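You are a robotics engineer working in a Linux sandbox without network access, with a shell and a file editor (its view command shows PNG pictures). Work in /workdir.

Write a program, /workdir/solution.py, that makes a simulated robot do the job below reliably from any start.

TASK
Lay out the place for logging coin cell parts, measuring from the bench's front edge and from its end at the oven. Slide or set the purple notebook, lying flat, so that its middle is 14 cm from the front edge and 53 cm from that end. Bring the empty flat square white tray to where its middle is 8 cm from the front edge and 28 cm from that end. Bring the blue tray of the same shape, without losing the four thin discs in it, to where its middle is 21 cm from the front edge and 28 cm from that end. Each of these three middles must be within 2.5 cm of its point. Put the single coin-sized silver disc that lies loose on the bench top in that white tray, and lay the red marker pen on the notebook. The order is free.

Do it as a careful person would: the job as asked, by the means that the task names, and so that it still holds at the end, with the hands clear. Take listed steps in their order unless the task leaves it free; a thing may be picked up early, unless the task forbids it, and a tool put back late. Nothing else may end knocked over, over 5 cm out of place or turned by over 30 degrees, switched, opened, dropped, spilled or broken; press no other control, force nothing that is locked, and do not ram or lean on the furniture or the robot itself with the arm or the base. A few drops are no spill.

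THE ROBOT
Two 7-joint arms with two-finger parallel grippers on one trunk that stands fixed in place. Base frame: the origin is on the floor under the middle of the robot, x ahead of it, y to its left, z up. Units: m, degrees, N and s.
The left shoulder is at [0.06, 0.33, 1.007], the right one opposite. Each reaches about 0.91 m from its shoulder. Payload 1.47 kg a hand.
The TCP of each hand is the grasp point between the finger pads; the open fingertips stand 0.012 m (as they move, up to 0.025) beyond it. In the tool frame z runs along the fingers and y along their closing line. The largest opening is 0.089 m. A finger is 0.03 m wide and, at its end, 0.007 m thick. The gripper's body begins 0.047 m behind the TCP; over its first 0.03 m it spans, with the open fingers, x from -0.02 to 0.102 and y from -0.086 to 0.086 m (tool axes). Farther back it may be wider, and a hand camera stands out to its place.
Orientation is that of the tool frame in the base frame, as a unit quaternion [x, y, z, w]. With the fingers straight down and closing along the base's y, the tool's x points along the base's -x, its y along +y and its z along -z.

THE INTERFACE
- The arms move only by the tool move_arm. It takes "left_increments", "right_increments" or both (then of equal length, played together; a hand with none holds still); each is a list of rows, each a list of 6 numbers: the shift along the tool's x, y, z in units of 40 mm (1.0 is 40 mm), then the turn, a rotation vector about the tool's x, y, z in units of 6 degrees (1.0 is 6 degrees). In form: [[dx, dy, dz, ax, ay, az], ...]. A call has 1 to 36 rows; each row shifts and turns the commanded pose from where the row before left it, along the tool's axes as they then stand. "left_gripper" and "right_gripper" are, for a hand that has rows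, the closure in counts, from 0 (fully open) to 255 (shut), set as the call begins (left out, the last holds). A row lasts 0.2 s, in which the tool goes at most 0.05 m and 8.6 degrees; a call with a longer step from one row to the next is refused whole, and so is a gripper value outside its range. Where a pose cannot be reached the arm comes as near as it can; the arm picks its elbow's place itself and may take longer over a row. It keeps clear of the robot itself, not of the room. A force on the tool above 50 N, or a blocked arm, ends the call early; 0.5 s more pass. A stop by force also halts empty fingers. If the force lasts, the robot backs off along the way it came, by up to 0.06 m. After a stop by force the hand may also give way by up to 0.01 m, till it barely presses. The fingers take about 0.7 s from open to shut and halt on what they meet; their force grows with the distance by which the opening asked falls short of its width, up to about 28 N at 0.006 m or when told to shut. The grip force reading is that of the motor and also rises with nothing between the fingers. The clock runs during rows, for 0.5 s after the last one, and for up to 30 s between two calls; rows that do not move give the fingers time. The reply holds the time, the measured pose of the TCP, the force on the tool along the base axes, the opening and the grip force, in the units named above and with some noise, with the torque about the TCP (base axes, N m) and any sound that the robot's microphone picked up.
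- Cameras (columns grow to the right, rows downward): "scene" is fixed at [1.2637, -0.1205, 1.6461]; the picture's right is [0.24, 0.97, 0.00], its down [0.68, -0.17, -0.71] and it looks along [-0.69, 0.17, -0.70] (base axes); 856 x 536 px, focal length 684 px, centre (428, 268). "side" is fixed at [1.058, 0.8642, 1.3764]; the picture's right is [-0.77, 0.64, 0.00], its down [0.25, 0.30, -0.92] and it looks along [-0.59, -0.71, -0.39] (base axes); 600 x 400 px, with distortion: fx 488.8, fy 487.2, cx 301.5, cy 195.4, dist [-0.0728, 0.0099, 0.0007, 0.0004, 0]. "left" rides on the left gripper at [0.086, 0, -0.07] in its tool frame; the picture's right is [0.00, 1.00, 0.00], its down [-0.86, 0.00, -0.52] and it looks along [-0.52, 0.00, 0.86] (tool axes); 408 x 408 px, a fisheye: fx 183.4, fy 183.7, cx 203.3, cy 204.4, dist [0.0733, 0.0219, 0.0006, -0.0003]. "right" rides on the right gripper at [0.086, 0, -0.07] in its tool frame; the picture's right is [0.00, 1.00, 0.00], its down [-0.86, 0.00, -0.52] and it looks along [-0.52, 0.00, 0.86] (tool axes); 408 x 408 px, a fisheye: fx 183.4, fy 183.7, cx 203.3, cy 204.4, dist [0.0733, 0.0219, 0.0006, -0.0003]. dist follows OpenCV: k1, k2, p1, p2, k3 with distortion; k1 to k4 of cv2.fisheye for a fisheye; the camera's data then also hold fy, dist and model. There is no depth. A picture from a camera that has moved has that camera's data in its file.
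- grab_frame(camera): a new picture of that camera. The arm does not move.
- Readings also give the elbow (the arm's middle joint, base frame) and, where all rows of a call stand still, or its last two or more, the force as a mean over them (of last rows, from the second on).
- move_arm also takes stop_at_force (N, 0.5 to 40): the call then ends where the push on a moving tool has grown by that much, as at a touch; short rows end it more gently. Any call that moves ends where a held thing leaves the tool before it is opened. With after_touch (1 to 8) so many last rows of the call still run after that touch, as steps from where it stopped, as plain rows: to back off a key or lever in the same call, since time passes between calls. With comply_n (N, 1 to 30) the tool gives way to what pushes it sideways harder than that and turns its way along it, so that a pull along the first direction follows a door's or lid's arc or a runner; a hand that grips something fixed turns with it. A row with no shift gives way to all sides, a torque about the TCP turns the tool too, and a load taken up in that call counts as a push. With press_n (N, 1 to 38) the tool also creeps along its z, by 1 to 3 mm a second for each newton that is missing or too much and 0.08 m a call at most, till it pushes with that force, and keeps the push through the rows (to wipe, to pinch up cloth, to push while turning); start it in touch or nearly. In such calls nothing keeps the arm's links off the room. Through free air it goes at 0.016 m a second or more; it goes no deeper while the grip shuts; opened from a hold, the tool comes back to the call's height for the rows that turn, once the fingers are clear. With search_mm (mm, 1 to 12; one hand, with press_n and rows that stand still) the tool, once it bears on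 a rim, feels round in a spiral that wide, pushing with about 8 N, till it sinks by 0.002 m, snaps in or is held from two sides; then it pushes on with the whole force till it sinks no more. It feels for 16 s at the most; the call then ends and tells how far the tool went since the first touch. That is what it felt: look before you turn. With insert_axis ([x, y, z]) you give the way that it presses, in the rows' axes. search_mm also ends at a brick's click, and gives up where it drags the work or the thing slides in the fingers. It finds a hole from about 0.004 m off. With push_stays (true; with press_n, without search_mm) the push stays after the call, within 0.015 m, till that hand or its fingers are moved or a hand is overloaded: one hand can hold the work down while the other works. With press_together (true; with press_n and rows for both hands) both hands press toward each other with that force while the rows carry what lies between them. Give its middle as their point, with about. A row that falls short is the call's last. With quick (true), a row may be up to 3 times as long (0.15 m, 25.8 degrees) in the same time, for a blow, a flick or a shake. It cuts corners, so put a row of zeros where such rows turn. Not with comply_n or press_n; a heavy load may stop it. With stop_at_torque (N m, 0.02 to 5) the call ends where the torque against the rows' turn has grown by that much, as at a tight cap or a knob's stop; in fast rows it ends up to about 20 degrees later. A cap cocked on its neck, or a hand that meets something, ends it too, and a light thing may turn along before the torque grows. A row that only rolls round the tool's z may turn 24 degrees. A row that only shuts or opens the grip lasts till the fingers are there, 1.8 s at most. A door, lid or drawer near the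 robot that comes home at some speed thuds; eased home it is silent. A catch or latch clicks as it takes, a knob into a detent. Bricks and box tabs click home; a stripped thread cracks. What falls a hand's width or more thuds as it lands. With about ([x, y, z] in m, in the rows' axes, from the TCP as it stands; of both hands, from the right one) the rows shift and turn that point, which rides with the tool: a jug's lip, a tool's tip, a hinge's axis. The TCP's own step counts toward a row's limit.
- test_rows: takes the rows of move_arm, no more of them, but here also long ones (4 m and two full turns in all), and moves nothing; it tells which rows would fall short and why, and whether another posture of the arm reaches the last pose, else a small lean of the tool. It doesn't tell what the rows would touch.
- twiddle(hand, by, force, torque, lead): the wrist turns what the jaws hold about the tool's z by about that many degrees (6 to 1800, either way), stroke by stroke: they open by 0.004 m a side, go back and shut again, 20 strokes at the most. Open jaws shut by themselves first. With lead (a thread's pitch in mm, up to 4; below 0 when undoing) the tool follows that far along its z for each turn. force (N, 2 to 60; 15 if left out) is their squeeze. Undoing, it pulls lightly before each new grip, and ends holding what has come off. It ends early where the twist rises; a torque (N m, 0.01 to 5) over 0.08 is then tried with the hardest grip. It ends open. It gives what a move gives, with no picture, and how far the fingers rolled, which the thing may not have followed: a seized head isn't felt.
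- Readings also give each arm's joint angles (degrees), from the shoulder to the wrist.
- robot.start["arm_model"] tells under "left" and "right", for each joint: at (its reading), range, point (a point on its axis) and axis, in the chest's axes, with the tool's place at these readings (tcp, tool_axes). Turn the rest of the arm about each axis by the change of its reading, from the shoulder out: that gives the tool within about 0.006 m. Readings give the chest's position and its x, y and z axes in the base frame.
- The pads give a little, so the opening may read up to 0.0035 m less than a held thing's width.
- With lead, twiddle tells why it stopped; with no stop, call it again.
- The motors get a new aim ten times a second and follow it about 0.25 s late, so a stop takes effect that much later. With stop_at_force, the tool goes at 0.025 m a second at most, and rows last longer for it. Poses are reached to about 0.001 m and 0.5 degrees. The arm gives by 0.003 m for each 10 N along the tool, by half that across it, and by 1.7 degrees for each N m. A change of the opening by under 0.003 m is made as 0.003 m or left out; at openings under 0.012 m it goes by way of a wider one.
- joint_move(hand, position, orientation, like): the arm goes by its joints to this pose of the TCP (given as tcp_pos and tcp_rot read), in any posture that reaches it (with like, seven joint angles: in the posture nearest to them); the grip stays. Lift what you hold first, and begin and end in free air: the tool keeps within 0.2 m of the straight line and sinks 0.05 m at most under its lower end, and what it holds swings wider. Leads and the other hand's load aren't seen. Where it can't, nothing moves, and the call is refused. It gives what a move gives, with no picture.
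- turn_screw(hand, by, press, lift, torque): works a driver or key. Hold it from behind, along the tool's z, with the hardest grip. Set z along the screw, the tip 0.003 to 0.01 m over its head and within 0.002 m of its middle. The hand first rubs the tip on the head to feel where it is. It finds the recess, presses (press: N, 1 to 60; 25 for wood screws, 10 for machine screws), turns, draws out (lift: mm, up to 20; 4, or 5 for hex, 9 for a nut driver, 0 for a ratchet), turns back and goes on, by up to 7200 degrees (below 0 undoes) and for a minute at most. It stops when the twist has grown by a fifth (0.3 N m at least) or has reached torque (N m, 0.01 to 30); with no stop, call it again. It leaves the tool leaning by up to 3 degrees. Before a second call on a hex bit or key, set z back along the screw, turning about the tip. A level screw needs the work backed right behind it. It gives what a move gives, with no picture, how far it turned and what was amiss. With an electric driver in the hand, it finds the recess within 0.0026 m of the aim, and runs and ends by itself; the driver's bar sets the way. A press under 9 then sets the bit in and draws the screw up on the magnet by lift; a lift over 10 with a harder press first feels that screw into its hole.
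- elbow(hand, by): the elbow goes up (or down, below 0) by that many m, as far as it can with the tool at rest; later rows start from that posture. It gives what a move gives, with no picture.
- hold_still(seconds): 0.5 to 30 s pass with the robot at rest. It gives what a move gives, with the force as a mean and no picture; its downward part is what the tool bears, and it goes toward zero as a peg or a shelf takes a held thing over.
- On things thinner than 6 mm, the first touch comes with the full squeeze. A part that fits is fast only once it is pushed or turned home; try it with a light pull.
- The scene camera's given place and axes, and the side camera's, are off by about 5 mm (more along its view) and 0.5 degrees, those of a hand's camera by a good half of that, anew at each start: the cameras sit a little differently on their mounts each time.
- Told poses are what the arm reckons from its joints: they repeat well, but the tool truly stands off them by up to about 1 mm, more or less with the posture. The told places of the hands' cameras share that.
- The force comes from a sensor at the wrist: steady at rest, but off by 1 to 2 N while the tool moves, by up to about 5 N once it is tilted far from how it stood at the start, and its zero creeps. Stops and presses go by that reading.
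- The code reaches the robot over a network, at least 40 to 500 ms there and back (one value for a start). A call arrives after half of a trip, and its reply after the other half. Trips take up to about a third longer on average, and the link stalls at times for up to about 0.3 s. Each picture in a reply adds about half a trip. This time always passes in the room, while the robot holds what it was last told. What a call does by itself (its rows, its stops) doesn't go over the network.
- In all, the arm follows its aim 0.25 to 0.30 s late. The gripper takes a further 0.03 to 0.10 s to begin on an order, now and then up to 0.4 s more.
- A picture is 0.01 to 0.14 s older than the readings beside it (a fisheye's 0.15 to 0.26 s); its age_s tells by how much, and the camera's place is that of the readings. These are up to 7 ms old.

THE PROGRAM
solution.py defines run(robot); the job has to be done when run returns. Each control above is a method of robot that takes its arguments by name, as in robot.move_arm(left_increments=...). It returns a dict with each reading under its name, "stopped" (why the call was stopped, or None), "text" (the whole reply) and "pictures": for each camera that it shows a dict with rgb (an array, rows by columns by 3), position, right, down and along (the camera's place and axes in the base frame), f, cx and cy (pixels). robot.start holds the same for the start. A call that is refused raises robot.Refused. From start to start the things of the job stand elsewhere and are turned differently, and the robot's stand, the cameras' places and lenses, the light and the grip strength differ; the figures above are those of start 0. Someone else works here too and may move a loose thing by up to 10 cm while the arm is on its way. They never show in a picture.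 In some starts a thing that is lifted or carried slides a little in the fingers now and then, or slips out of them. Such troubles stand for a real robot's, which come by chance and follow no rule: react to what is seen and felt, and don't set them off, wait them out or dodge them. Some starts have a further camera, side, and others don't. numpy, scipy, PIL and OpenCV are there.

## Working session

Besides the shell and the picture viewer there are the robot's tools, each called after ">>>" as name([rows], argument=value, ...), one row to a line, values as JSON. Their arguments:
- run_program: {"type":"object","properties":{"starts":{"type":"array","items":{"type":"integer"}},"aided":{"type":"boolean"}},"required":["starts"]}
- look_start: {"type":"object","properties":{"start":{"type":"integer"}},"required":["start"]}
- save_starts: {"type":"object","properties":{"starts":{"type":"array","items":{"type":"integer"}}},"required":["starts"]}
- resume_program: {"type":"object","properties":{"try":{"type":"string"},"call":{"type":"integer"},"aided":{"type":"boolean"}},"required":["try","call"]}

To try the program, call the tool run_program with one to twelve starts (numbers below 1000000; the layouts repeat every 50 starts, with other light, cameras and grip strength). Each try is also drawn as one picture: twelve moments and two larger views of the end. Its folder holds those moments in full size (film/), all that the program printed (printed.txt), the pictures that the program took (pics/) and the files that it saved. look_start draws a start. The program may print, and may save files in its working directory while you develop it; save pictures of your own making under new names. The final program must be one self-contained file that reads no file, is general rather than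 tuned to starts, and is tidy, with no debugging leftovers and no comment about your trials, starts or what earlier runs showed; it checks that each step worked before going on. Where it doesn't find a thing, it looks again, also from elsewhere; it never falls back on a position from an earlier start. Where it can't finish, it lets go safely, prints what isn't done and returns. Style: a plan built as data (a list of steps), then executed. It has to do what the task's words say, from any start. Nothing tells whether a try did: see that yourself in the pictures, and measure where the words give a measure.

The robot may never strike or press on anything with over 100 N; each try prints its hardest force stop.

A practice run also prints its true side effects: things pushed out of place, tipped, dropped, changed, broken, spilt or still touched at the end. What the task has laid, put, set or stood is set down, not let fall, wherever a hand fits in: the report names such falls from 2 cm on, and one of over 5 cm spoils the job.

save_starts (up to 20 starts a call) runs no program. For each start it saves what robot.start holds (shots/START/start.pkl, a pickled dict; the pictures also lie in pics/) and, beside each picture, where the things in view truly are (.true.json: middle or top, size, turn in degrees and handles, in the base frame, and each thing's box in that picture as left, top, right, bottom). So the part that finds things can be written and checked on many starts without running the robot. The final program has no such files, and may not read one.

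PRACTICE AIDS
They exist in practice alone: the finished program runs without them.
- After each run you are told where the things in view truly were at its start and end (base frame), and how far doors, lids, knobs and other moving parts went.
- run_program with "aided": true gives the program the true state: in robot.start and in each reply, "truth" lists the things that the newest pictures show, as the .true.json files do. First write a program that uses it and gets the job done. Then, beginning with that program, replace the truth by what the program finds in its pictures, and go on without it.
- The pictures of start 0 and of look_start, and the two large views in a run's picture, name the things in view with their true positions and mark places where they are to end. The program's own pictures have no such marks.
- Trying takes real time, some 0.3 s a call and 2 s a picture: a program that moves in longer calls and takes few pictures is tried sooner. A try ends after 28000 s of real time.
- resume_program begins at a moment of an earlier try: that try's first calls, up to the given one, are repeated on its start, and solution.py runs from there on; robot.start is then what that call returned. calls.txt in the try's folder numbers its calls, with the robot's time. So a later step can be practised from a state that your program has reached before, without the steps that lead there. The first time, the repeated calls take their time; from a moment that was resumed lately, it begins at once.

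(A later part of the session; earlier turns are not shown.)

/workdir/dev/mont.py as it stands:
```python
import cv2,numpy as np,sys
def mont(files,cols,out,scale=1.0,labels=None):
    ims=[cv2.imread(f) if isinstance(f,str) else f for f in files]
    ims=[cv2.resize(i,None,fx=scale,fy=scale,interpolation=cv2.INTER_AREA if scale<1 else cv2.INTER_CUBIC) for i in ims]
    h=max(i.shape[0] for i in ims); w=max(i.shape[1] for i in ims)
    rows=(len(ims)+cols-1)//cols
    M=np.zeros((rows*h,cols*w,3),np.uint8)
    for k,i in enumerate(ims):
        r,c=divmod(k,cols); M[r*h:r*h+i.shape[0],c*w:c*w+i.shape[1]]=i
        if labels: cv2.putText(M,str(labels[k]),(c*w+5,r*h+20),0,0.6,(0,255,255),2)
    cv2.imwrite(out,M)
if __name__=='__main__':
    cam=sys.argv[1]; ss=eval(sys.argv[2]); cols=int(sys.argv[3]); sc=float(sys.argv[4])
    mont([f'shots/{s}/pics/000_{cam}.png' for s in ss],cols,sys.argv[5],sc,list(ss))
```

View /workdir/dev/m1.png

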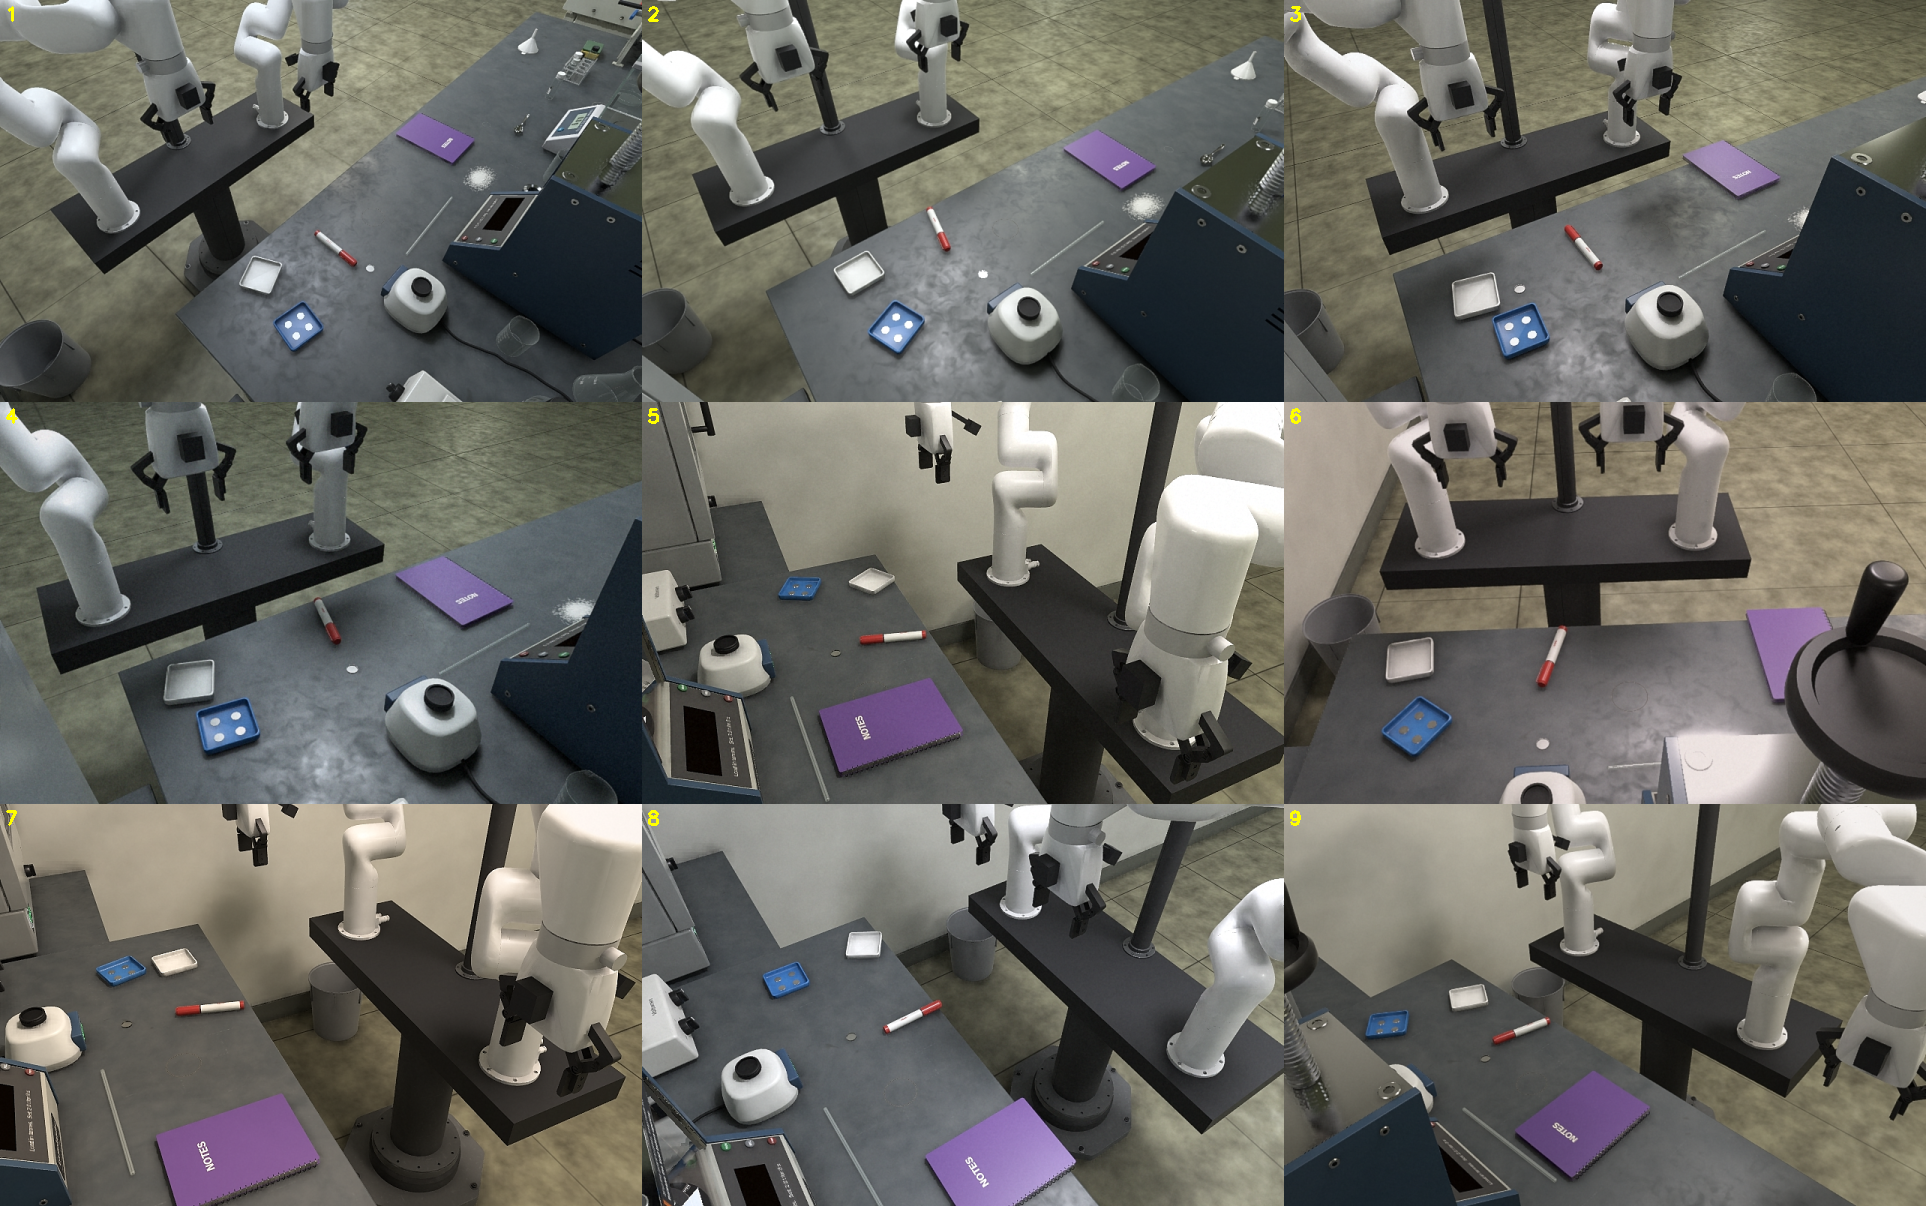

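View /workdir/dev/m2.png

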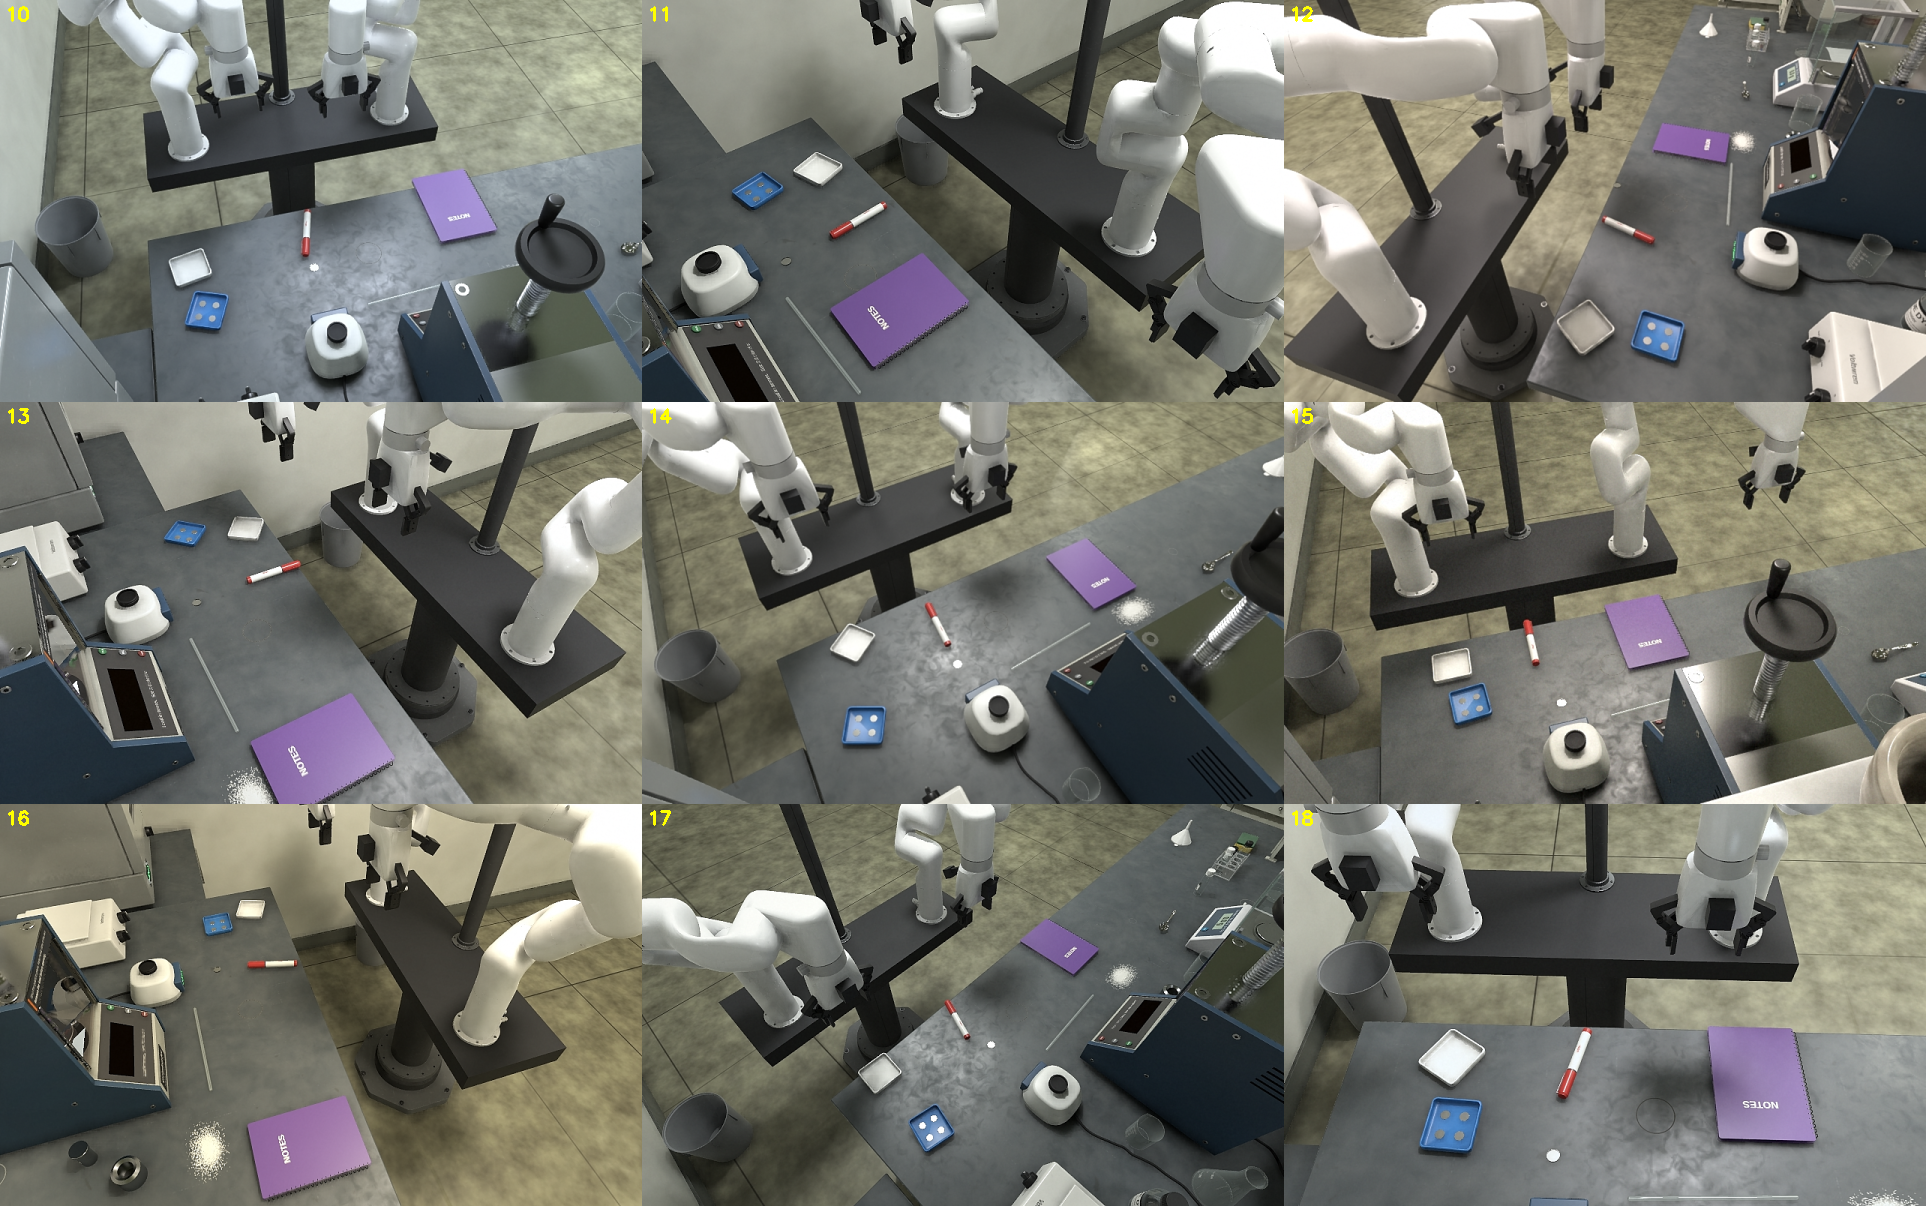

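```bash
cd /workdir; python3 dev/mont.py right "range(1,13)" 4 1.0 dev/m1.png;  python3 dev/mont.py side "range(1,10)" 3 0.9 dev/m2.png; python3 dev/mont.py left "range(1,13)" 4 1.0 dev/m3.png
```

```text
(no output)
```

View /workdir/dev/m1.png

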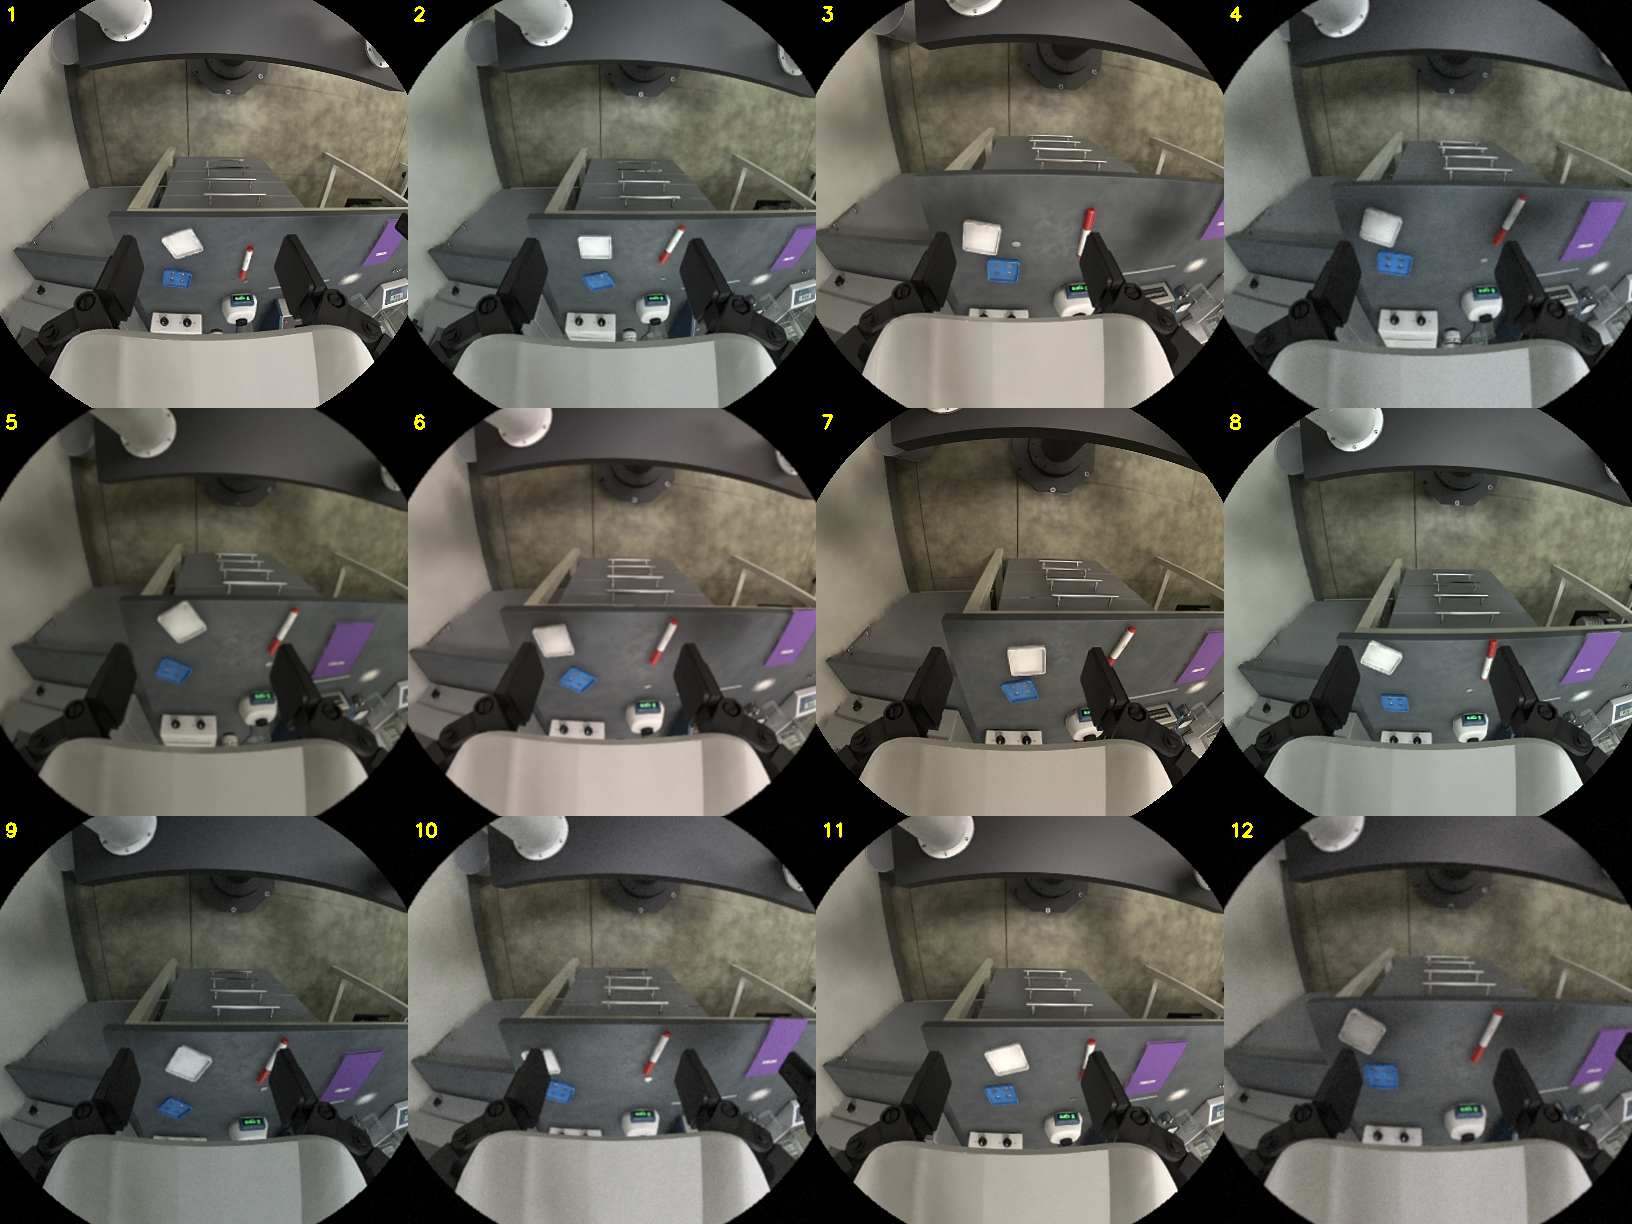

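View /workdir/dev/m2.png

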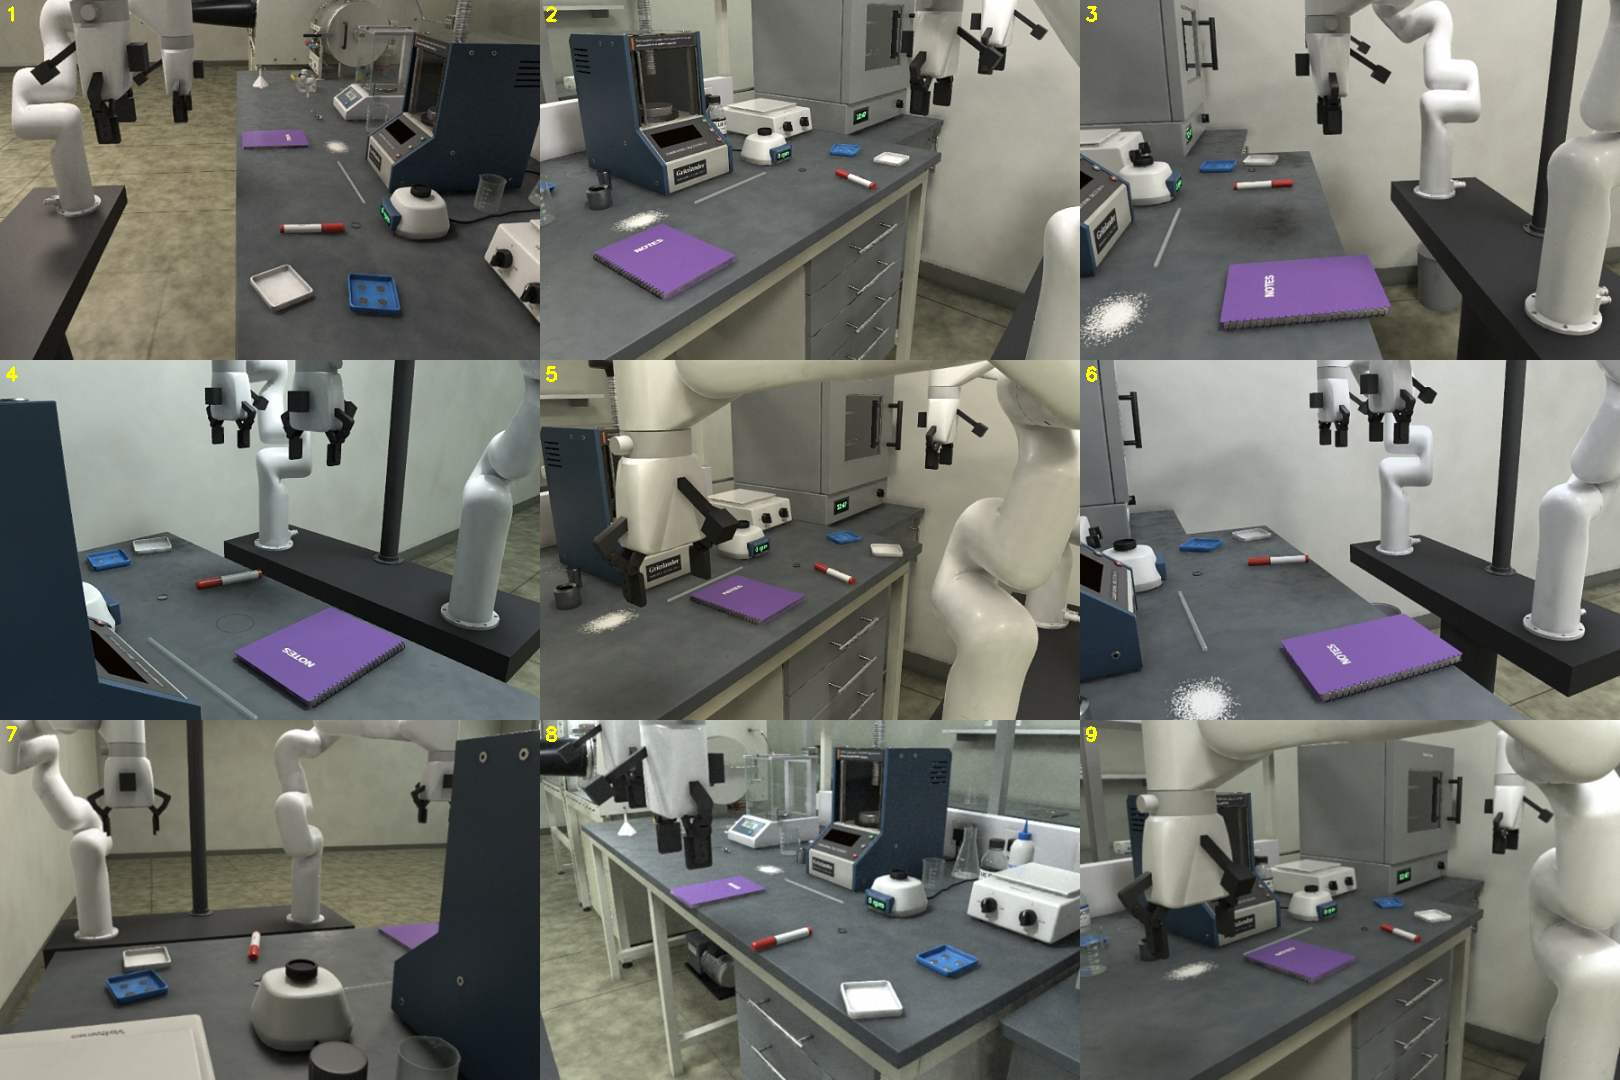

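```bash
cd /workdir; cat > dev/lib0.py <<'E'
import numpy as np, pickle, time
from scipy.spatial.transform import Rotation as Rot
def down(yaw, pitch=0.0):
    return Rot.from_euler('z', yaw, degrees=True) * Rot.from_euler('y', 180 + pitch, degrees=True)
class R0:
    def __init__(s, robot):
        s.r = robot; s.st = dict(robot.start); s.n = 0
    def upd(s, rep):
        s.st.update(rep); s.last = rep; return rep
    def pose(s, h):
        return np.array(s.st[h+'_tcp_pos']), Rot.from_quat(s.st[h+'_tcp_rot'])
    def rows(s, h, p, R, step=0.04, astep=8):
        p0, R0_ = s.pose(h)
        R = R0_ if R is None else R
        rv = (R0_.inv()*R).as_rotvec()
        n = int(max(1, np.ceil(np.linalg.norm(p-p0)/step), np.ceil(np.degrees(np.linalg.norm(rv))/astep)))
        out = []
        for i in range(n):
            Ri = R0_*Rot.from_rotvec(rv*i/n)
            out.append([*(Ri.inv().apply((p-p0)/n)/0.04), *(np.degrees(rv)/n/6)])
        return [[float(v) for v in r] for r in out]
    def go(s, h, p, R=None, grip=None, step=0.04, **kw):
        p = np.array(p, float)
        rows = s.rows(h, p, R, step)
        for i in range(0, len(rows), 36):
            a = {h+'_increments': rows[i:i+36], **kw}
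            if grip is not None: a[h+'_gripper'] = grip
            rep = s.upd(s.r.move_arm(**a))
            if rep['stopped']: break
        s.show(h, 'go %s' % np.round(p, 4))
        return rep
    def grip(s, h, g, n=4):
        rep = s.upd(s.r.move_arm(**{h+'_increments': [[0]*6]*n, h+'_gripper': g}))
        s.show(h, 'grip %d' % g); return rep
    def show(s, h, m):
        st = s.st
        print(m, '| t', st['time_s'], 'pos', st[h+'_tcp_pos'], 'F', st[h+'_wrist_force'], 'w', st[h+'_grip_width'], 'ff', st[h+'_finger_force'], 'q', st[h+'_joint angles'], 'stop', s.last['stopped'], 'pics', list(s.last.get('pictures', {})))
    def snap(s, cam, tag):
        rep = s.upd(s.r.grab_frame(camera=cam))
        pickle.dump(rep, open('%s_%s.pkl' % (tag, cam), 'wb'))
        return rep
E
cat dev/lib0.py > solution.py; cat >> solution.py <<'E'
def run(robot):
    r = R0(robot)
    print(robot.start['truth'])
    t=time.time()
    rep = r.go('right', [0.60, -0.30, 1.08], down(0))
    print(time.time()-t, rep['text'], rep.keys())
    rep = r.snap('right', 'a'); print(rep['text'], rep.keys())
    r.go('right', [0.66, -0.25, 1.08], down(0, 25)); r.snap('right', 'b')
    r.go('right', [0.62, -0.16, 0.93], down(0))
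    for g in (0, 60, 120, 160, 200, 255):
        r.grip('right', g)
        r.go('right', [0.62, -0.16, 0.895], down(0))
        rep = r.go('right', [0.62, -0.16, 0.86], down(0), step=0.002, stop_at_force=3)
        if g == 0: print(rep['text'])
        rep = r.upd(robot.hold_still(seconds=0.5)); r.show('right', 'still')
        r.go('right', [0.62, -0.16, 0.90], down(0))
    r.grip('right', 0)
    r.go('right', [0.724, -0.29, 0.92], down(0)); r.snap('right', 'c')
    r.go('right', [0.738, -0.058, 0.92], down(0)); r.snap('right', 'd')
    r.go('right', [0.611, -0.049, 0.92], down(0)); r.snap('right', 'e')
    r.go('right', [0.52, -0.27, 0.92], down(0)); r.snap('right', 'f')
    print(robot.test_rows(right_increments=[[0,0,0,0,0,15]]))
    print(robot.test_rows(right_increments=[[0,0,0,0,0,-15]]))
E
```

```text
(no output)
```

>>> run_program(starts=[0], aided=true)

```text
start 0: the program ran to its end; ended at 73 s after 46 calls; force stops 0; side effects: none; picture: runs/003_start0/film.png
truly, at the start (base frame, m): notebook middle [0.569, 0.314, 0.866], turned -90.0 degrees; front strip of the bench top [0.62, 0.6, 0.86], turned -90.0 degrees; cell parts tray middle [0.52, -0.27, 0.867], turned 154.0 degrees; cell parts tray middle [0.724, -0.29, 0.867], turned 46.0 degrees; coin cell can middle [0.738, -0.058, 0.861], turned 43.0 degrees; marker pen middle [0.611, -0.049, 0.869], turned -1.0 degrees; coin cell spacer middle [0.701, -0.292, 0.864], turned 46.0 degrees; coin cell spacer middle [0.724, -0.268, 0.864], turned 46.0 degrees; coin cell spacer middle [0.724, -0.313, 0.864], turned 46.0 degrees; coin cell spacer middle [0.747, -0.29, 0.864], turned 46.0 degrees
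truly, at the end (base frame, m): notebook middle [0.569, 0.314, 0.866], turned -90.0 degrees; front strip of the bench top [0.62, 0.6, 0.86], turned -90.0 degrees; cell parts tray middle [0.52, -0.27, 0.867], turned 154.0 degrees; cell parts tray middle [0.724, -0.29, 0.867], turned 46.0 degrees; coin cell can middle [0.738, -0.058, 0.861], turned 43.0 degrees; marker pen middle [0.611, -0.049, 0.869], turned -1.0 degrees; coin cell spacer middle [0.701, -0.292, 0.864], turned 46.0 degrees; coin cell spacer middle [0.724, -0.268, 0.864], turned 46.0 degrees; coin cell spacer middle [0.724, -0.313, 0.864], turned 46.0 degrees; coin cell spacer middle [0.747, -0.29, 0.864], turned 46.0 degrees; top bench unit drawer middle [0.75, -0.1, 0.688], slid to 0.0 (shut 0.0, open 0.475); vortex mixer middle [0.867, -0.07, 0.897], turned -90.0 degrees; mixer cup middle [0.87, -0.07, 0.942], slid to -0.0 (shut 0.0, open 0.003); stirrer plate heat dial middle [0.943, -0.265, 0.91], turned to 270.0 degrees (shut 270.0, open 0.0); stirrer plate stir dial middle [0.943, -0.355, 0.91], turned to 0.0 degrees (shut 0.0, open 180.0)
truly, parts that move: mixer cup slides from 0 (shut) to 3 (open) mm: -0 at the start, -0 to -0 on the way, -0 at the end; stirrer plate heat dial turns from 270 (shut) to 0 (open) degrees: 270 at the start, 270 to 270 on the way, 270 at the end; stirrer plate stir dial turns from 0 (shut) to 180 (open) degrees: 0 at the start, 0 to 0 on the way, 0 at the end; top bench unit drawer slides from 0 (shut) to 475 (open) mm: 0 at the start, 0 to 0 on the way, 0 at the end; pellet press power button slides from 0 (shut) to 2 (open) mm: -0 at the start, -0 to -0 on the way, -0 at the end; second bench unit drawer slides from 0 (shut) to 475 (open) mm: 0 at the start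, 0 to 0 on the way, 0 at the end; pellet press release button slides from 0 (shut) to 2 (open) mm: -0 at the start, -0 to -0 on the way, -0 at the end
: 'row 1 (row 1: joint 7 at its end (1 is at the shoulder); short by 0.0 m and 36.0 degrees; another posture of the arm reaches the last pose)', 'truth': [{'name': 'notebook', 'centre': [0.569, 0.314, 0.866], 'size': [0.155, 0.21, 0.013], 'yaw': -90.0, 'tilt': 0, 'foot_top_z': [0.86, 0.873]}, {'name': 'front strip of the bench', 'top': [0.62, 0.6, 0.86], 'size': [2.0, 0.24], 'yaw': -90.0}, {'name': 'cell parts tray', 'centre': [0.52, -0.27, 0.867], 'size': [0.085, 0.08, 0.014], 'yaw': 154.0, 'tilt': 0, 'foot_top_z': [0.86, 0.874]}, {'name': 'cell parts tray', 'centre': [0.724, -0.29, 0.867], 'size': [0.085, 0.08, 0.014], 'yaw': 46.0, 'tilt': 0, 'foot_top_z': [0.86, 0.874]}, {'name': 'coin cell can', 'centre': [0.738, -0.058, 0.861], 'size': [0.02, 0.02, 0.003], 'yaw': 43.0, 'tilt': 0, 'foot_top_z': [0.86, 0.863]}, {'name': 'marker pen', 'centre': [0.611, -0.049, 0.869], 'size': [0.135, 0.02, 0.018], 'yaw': -1.0, 'tilt': 0, 'foot_top_z': [0.86, 0.878]}, {'name': 'coin cell spacer', 'centre': [0.701, -0.292, 0.864], 'size': [0.016, 0.016, 0.001], 'yaw': 46.0, 'tilt': 0, 'foot_top_z': [0.864, 0.865]}, {'name': 'coin cell spacer', 'centre': [0.724, -0.268, 0.864], 'size': [0.016, 0.016, 0.001], 'yaw': 46.0, 'tilt': 0, 'foot_top_z': [0.864, 0.865]}, {'name': 'coin cell spacer', 'centre': [0.724, -0.313, 0.864], 'size': [0.016, 0.016, 0.001], 'yaw': 46.0, 'tilt': 0, 'foot_top_z': [0.864, 0.865]}, {'name': 'coin cell spacer', 'centre': [0.747, -0.29, 0.864], 'size': [0.016, 0.016, 0.001], 'yaw': 46.0, 'tilt': 0, 'foot_top_z': [0.864, 0.865]}, {'name': 'top bench unit drawer', 'centre': [0.75, -0.1, 0.688], 'handles': [[0.502, -0.1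, 0.702]], 'moves': 'slides', 'axis': [-1.0, 0.0, 0.0], 'now': 0.0, 'shut_open': [0.0, 0.475]}, {'name': 'vortex mixer', 'centre': [0.867, -0.07, 0.897], 'size': [0.128, 0.133, 0.075], 'yaw': -90.0, 'tilt': 0, 'foot_top_z': [0.86, 0.935]}, {'name': 'mixer cup', 'centre': [0.87, -0.07, 0.942], 'moves': 'slides', 'axis': [0.0, 0.0, -1.0], 'now': -0.0, 'shut_open': [0.0, 0.003]}, {'name': 'stirrer plate heat dial', 'centre': [0.943, -0.265, 0.91], 'handles': [[0.945, -0.265, 0.909]], 'moves': 'turns', 'axis': [-0.99, 0.0, 0.15], 'pivot': [0.954, -0.265, 0.908], 'now': 270.0, 'shut_open': [270.0, 0.0]}, {'name': 'stirrer plate stir dial', 'centre': [0.943, -0.355, 0.91], 'handles': [[0.945, -0.355, 0.909]], 'moves': 'turns', 'axis': [0.99, 0.0, -0.15], 'pivot': [0.954, -0.355, 0.908], 'now': 0.0, 'shut_open': [0.0, 180.0]}], 'pictures': {}}
```

```bash
cd /workdir; ls runs/003_start0 runs/003_start0/pics | head -50; cut -c1-330 runs/003_start0/printed.txt | tail -n +2 | sed "s/q \[[^]]*\]//"; ls
```

```text
runs/003_start0:
a_right.pkl
b_right.pkl
c_right.pkl
calls.txt
d_right.pkl
e_right.pkl
f_right.pkl
film
film.png
pics
printed.txt
solution.py

runs/003_start0/pics:
000_left.json
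000_left.png
000_right.json
000_right.png
000_scene.json
000_scene.png
000_side.json
000_side.png
002_right.json
002_right.png
004_right.json
004_right.png
048_right.json
048_right.png
050_right.json
050_right.png
053_right.json
053_right.png
055_right.json
055_right.png
go [ 0.6  -0.3   1.08] | t 1.8 pos [0.5999, -0.3002, 1.0799] F [-0.3, -0.1, -0.1] w 0.0888 ff 0.0  stop None pics []
2.222578525543213 time_s: 1.8
left_tcp_pos: [0.3836, 0.5659, 1.0994]
left_tcp_rot: [0.0, 1.0, 0.001, 0.0]
left_wrist_force: [0.0, -0.1, 0.0]
left_wrist_torque: [0.02, 0.01, 0.01]
left_grip_width: 0.0888
left_finger_force: 0.1
left_joint angles: [-34.1, -14.8, -1.6, 110.6, -0.5, 84.2, 144.3]
left_elbow: [0.0391, 0.318, 1.304]
right_tcp_pos: [0.5999, -0.3002, 1.0799]
right_tcp_rot: [0.0, 1.0, 0.001, -0.002]
right_wrist_force: [-0.3, -0.1, -0.1]
right_wrist_torque: [0.01, -0.06, 0.01]
right_grip_width: 0.0888
right_finger_force: 0.0
right_joint angles: [127.0, -40.3, -92.3, 79.4, -40.4, 96.8, -151.6]
right_elbow: [0.2169, -0.451, 1.2289]
right joints allow a turn about the tool's z of: [350.0, -30.0]
chest position: [0.0001, 0.0, 1.007]
chest axes: [[1.0, 0.0001, 0.0001], [-0.0001, 1.0, 0.0], [-0.0001, 0.0, 1.0]] dict_keys(['stopped', 'text', 'time_s', 'left_tcp_pos', 'left_tcp_rot', 'left_wrist_force', 'left_wrist_torque', 'left_grip_width', 'left_finger_force', 'left_joint angles', 'left_elbow', 'right_tcp_pos', 'right_tcp_rot', 'right_wrist_force', 'right_wr
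taken dict_keys(['stopped', 'text', 'taken', 'truth', 'pictures'])
go [ 0.66 -0.25  1.08] | t 4.2 pos [0.6319, -0.2732, 1.0798] F [0.4, -0.3, 0.4] w 0.0888 ff 0.1  stop None pics []
go [ 0.62 -0.16  0.93] | t 7.5 pos [0.6201, -0.1606, 0.9307] F [0.0, 0.0, 0.2] w 0.0888 ff 0.1  stop None pics []
grip 0 | t 10.0 pos [0.6192, -0.159, 0.9304] F [-0.1, -0.2, 0.0] w 0.0888 ff 0.1  stop None pics []
go [ 0.62  -0.16   0.895] | t 11.1 pos [0.6206, -0.1605, 0.8962] F [0.0, 0.2, 0.1] w 0.0888 ff 0.0  stop None pics []
go [ 0.62 -0.16  0.86] | t 14.9 pos [0.6203, -0.1604, 0.872] F [-0.2, -0.1, 0.6] w 0.0888 ff 0.4  stop stopped in row 15 (right hand): the force on the tool changed by as much as was asked; the commanded pose now lies on the row's line, as far along as the tool got pics []
time_s: 14.9
left_tcp_pos: [0.3837, 0.5659, 1.0993]
left_tcp_rot: [0.0, 1.0, 0.0, 0.0]
left_wrist_force: [-0.2, 0.2, -0.1]
left_wrist_torque: [-0.02, -0.01, 0.01]
left_grip_width: 0.0888
left_finger_force: 0.0
left_joint angles: [-34.1, -14.8, -1.6, 110.6, -0.5, 84.2, 144.3]
left_elbow: [0.0391, 0.318, 1.304]
right_tcp_pos: [0.6203, -0.1604, 0.872]
right_tcp_rot: [-0.001, 1.0, -0.001, 0.002]
right_wrist_force: [-0.2, -0.1, 0.6]
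right_wrist_torque: [0.0, 0.0, 0.01]
right_grip_width: 0.0888
right_finger_force: 0.4
right_joint angles: [143.8, -61.1, -100.2, 92.1, -61.2, 80.0, -129.4]
right_elbow: [0.3008, -0.4419, 1.1413]
right joints allow a turn about the tool's z of: [330.0, -50.0]
chest position: [0.0002, 0.0, 1.007]
chest axes: [[1.0, 0.0, 0.0], [0.0, 1.0, 0.0], [0.0, 0.0, 1.0]]
stopped in row 15 (right hand): the force on the tool changed by as much as was asked; the commanded pose now lies on the row's line, as far along as the tool got
still | t 16.2 pos [0.6203, -0.1604, 0.872] F [-0.1, 0.2, 0.3] w 0.0888 ff 0.0  stop None pics []
go [ 0.62 -0.16  0.9 ] | t 17.4 pos [0.6201, -0.1606, 0.8993] F [-0.1, -0.5, 0.1] w 0.0888 ff 0.0  stop None pics []
grip 60 | t 19.5 pos [0.6202, -0.1601, 0.8997] F [-0.1, -0.5, 0.2] w 0.068 ff 0.0  stop None pics []
go [ 0.62  -0.16   0.895] | t 20.6 pos [0.6204, -0.1599, 0.8956] F [0.0, 0.0, 0.3] w 0.068 ff 0.0  stop None pics []
go [ 0.62 -0.16  0.86] | t 23.5 pos [0.6201, -0.1597, 0.8789] F [0.1, 0.3, 0.5] w 0.068 ff 0.0  stop stopped in row 10 (right hand): the force on the tool changed by as much as was asked; the commanded pose now lies on the row's line, as far along as the tool got pics []
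still | t 24.9 pos [0.6201, -0.1597, 0.879] F [0.2, 0.3, 0.3] w 0.068 ff 0.1  stop None pics []
go [ 0.62 -0.16  0.9 ] | t 26.0 pos [0.6204, -0.1614, 0.9003] F [-0.1, -0.4, 0.3] w 0.068 ff 0.1  stop None pics []
grip 120 | t 28.3 pos [0.6199, -0.1603, 0.9003] F [-0.1, -0.3, 0.1] w 0.0468 ff 0.0  stop None pics []
go [ 0.62  -0.16   0.895] | t 29.4 pos [0.6202, -0.1602, 0.8947] F [-0.1, 0.0, 0.5] w 0.0468 ff 0.0  stop None pics []
go [ 0.62 -0.16  0.86] | t 32.1 pos [0.6198, -0.1598, 0.8831] F [-0.1, -0.1, 0.5] w 0.0473 ff 0.2  stop stopped in row 9 (right hand): the force on the tool changed by as much as was asked; the commanded pose now lies on the row's line, as far along as the tool got pics []
still | t 33.5 pos [0.6198, -0.1597, 0.8832] F [-0.3, -0.3, 0.2] w 0.0468 ff 0.3  stop None pics []
go [ 0.62 -0.16  0.9 ] | t 34.6 pos [0.6201, -0.1604, 0.8998] F [0.3, -0.2, 0.5] w 0.0468 ff 0.1  stop None pics []
grip 160 | t 36.5 pos [0.6203, -0.1604, 0.8998] F [-0.1, -0.1, 0.2] w 0.0328 ff 0.0  stop None pics []
go [ 0.62  -0.16   0.895] | t 37.6 pos [0.6192, -0.1601, 0.8944] F [-0.3, 0.0, 0.0] w 0.0328 ff 0.0  stop None pics []
go [ 0.62 -0.16  0.86] | t 40.0 pos [0.6199, -0.1596, 0.8846] F [0.0, -0.6, 0.4] w 0.0328 ff 0.5  stop stopped in row 7 (right hand): the force on the tool changed by as much as was asked; the commanded pose now lies on the row's line, as far along as the tool got pics []
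still | t 41.4 pos [0.6199, -0.1596, 0.8846] F [0.1, -0.4, 0.5] w 0.0328 ff 0.1  stop None pics []
go [ 0.62 -0.16  0.9 ] | t 42.5 pos [0.6198, -0.161, 0.9002] F [0.1, -0.4, -0.1] w 0.0328 ff 0.0  stop None pics []
grip 200 | t 44.4 pos [0.6196, -0.1606, 0.9003] F [0.0, -0.3, 0.1] w 0.0188 ff 0.0  stop None pics []
go [ 0.62  -0.16   0.895] | t 45.5 pos [0.6203, -0.1599, 0.8945] F [0.0, 0.2, 0.2] w 0.0188 ff 0.0  stop None pics []
go [ 0.62 -0.16  0.86] | t 47.9 pos [0.6208, -0.1596, 0.8851] F [0.0, -0.1, 0.5] w 0.0188 ff 0.5  stop stopped in row 7 (right hand): the force on the tool changed by as much as was asked; the commanded pose now lies on the row's line, as far along as the tool got pics []
still | t 49.2 pos [0.6208, -0.1596, 0.8851] F [-0.5, 0.0, 0.3] w 0.0188 ff 0.0  stop None pics []
go [ 0.62 -0.16  0.9 ] | t 50.3 pos [0.6197, -0.1601, 0.8997] F [-0.3, -0.1, 0.3] w 0.0188 ff 0.1  stop None pics []
grip 255 | t 52.2 pos [0.6196, -0.1599, 0.8998] F [0.0, 0.1, 0.3] w 0.0 ff 22.1  stop None pics []
go [ 0.62  -0.16   0.895] | t 53.3 pos [0.6197, -0.1601, 0.895] F [-0.4, -0.3, -0.2] w 0.0 ff 22.7  stop None pics []
go [ 0.62 -0.16  0.86] | t 55.9 pos [0.6194, -0.1601, 0.884] F [0.1, -0.4, 0.8] w 0.0 ff 22.5  stop stopped in row 8 (right hand): the force on the tool changed by as much as was asked; the commanded pose now lies on the row's line, as far along as the tool got pics []
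still | t 57.2 pos [0.6195, -0.16, 0.884] F [0.0, -0.2, 0.4] w 0.0 ff 22.9  stop None pics []
go [ 0.62 -0.16  0.9 ] | t 58.3 pos [0.6206, -0.1598, 0.9001] F [-0.1, -0.2, -0.2] w 0.0 ff 22.7  stop None pics []
grip 0 | t 60.5 pos [0.6206, -0.16, 0.8999] F [0.1, -0.2, 0.0] w 0.0888 ff 0.1  stop None pics []
go [ 0.724 -0.29   0.92 ] | t 62.5 pos [0.7234, -0.2912, 0.9205] F [0.0, -0.5, 0.0] w 0.0888 ff 0.1  stop None pics []
go [ 0.738 -0.058  0.92 ] | t 65.3 pos [0.7327, -0.143, 0.9199] F [-0.4, -0.3, -0.1] w 0.0888 ff 0.1  stop None pics []
go [ 0.611 -0.049  0.92 ] | t 68.3 pos [0.6113, -0.0488, 0.921] F [-0.2, -0.1, 0.0] w 0.0888 ff 0.0  stop None pics []
go [ 0.52 -0.27  0.92] | t 71.0 pos [0.5188, -0.2696, 0.9195] F [0.1, -0.3, -0.3] w 0.0888 ff 0.1  stop None pics []
{'stopped': None, 'text': 'every row is in reach', 'every row is in reach': '', 'truth': [{'name': 'notebook', 'centre': [0.569, 0.314, 0.866], 'size': [0.155, 0.21, 0.013], 'yaw': -90.0, 'tilt': 0, 'foot_top_z': [0.86, 0.873]}, {'name': 'front strip of the bench', 'top': [0.62, 0.6, 0.86], 'size': [2.0, 0.24], 'yaw': -90.0}, {'
{'stopped': None, 'text': 'right hand would fall short: row 1 (row 1: joint 7 at its end (1 is at the shoulder); short by 0.0 m and 36.0 degrees; another posture of the arm reaches the last pose)', 'right hand would fall short': 'row 1 (row 1: joint 7 at its end (1 is at the shoulder); short by 0.0 m and 36.0 degrees; another po
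dev
pics
runs
shots
solution.py
start0
```

```bash
cd /workdir; python3 - <<'E'
import sys; sys.path.insert(0,'dev')
from mont import mont
import glob
f=sorted(glob.glob('runs/003_start0/pics/*_right.png'))[1:]
mont(f,3,'dev/m1.png',1.5)
E
```

```text
(no output)
```

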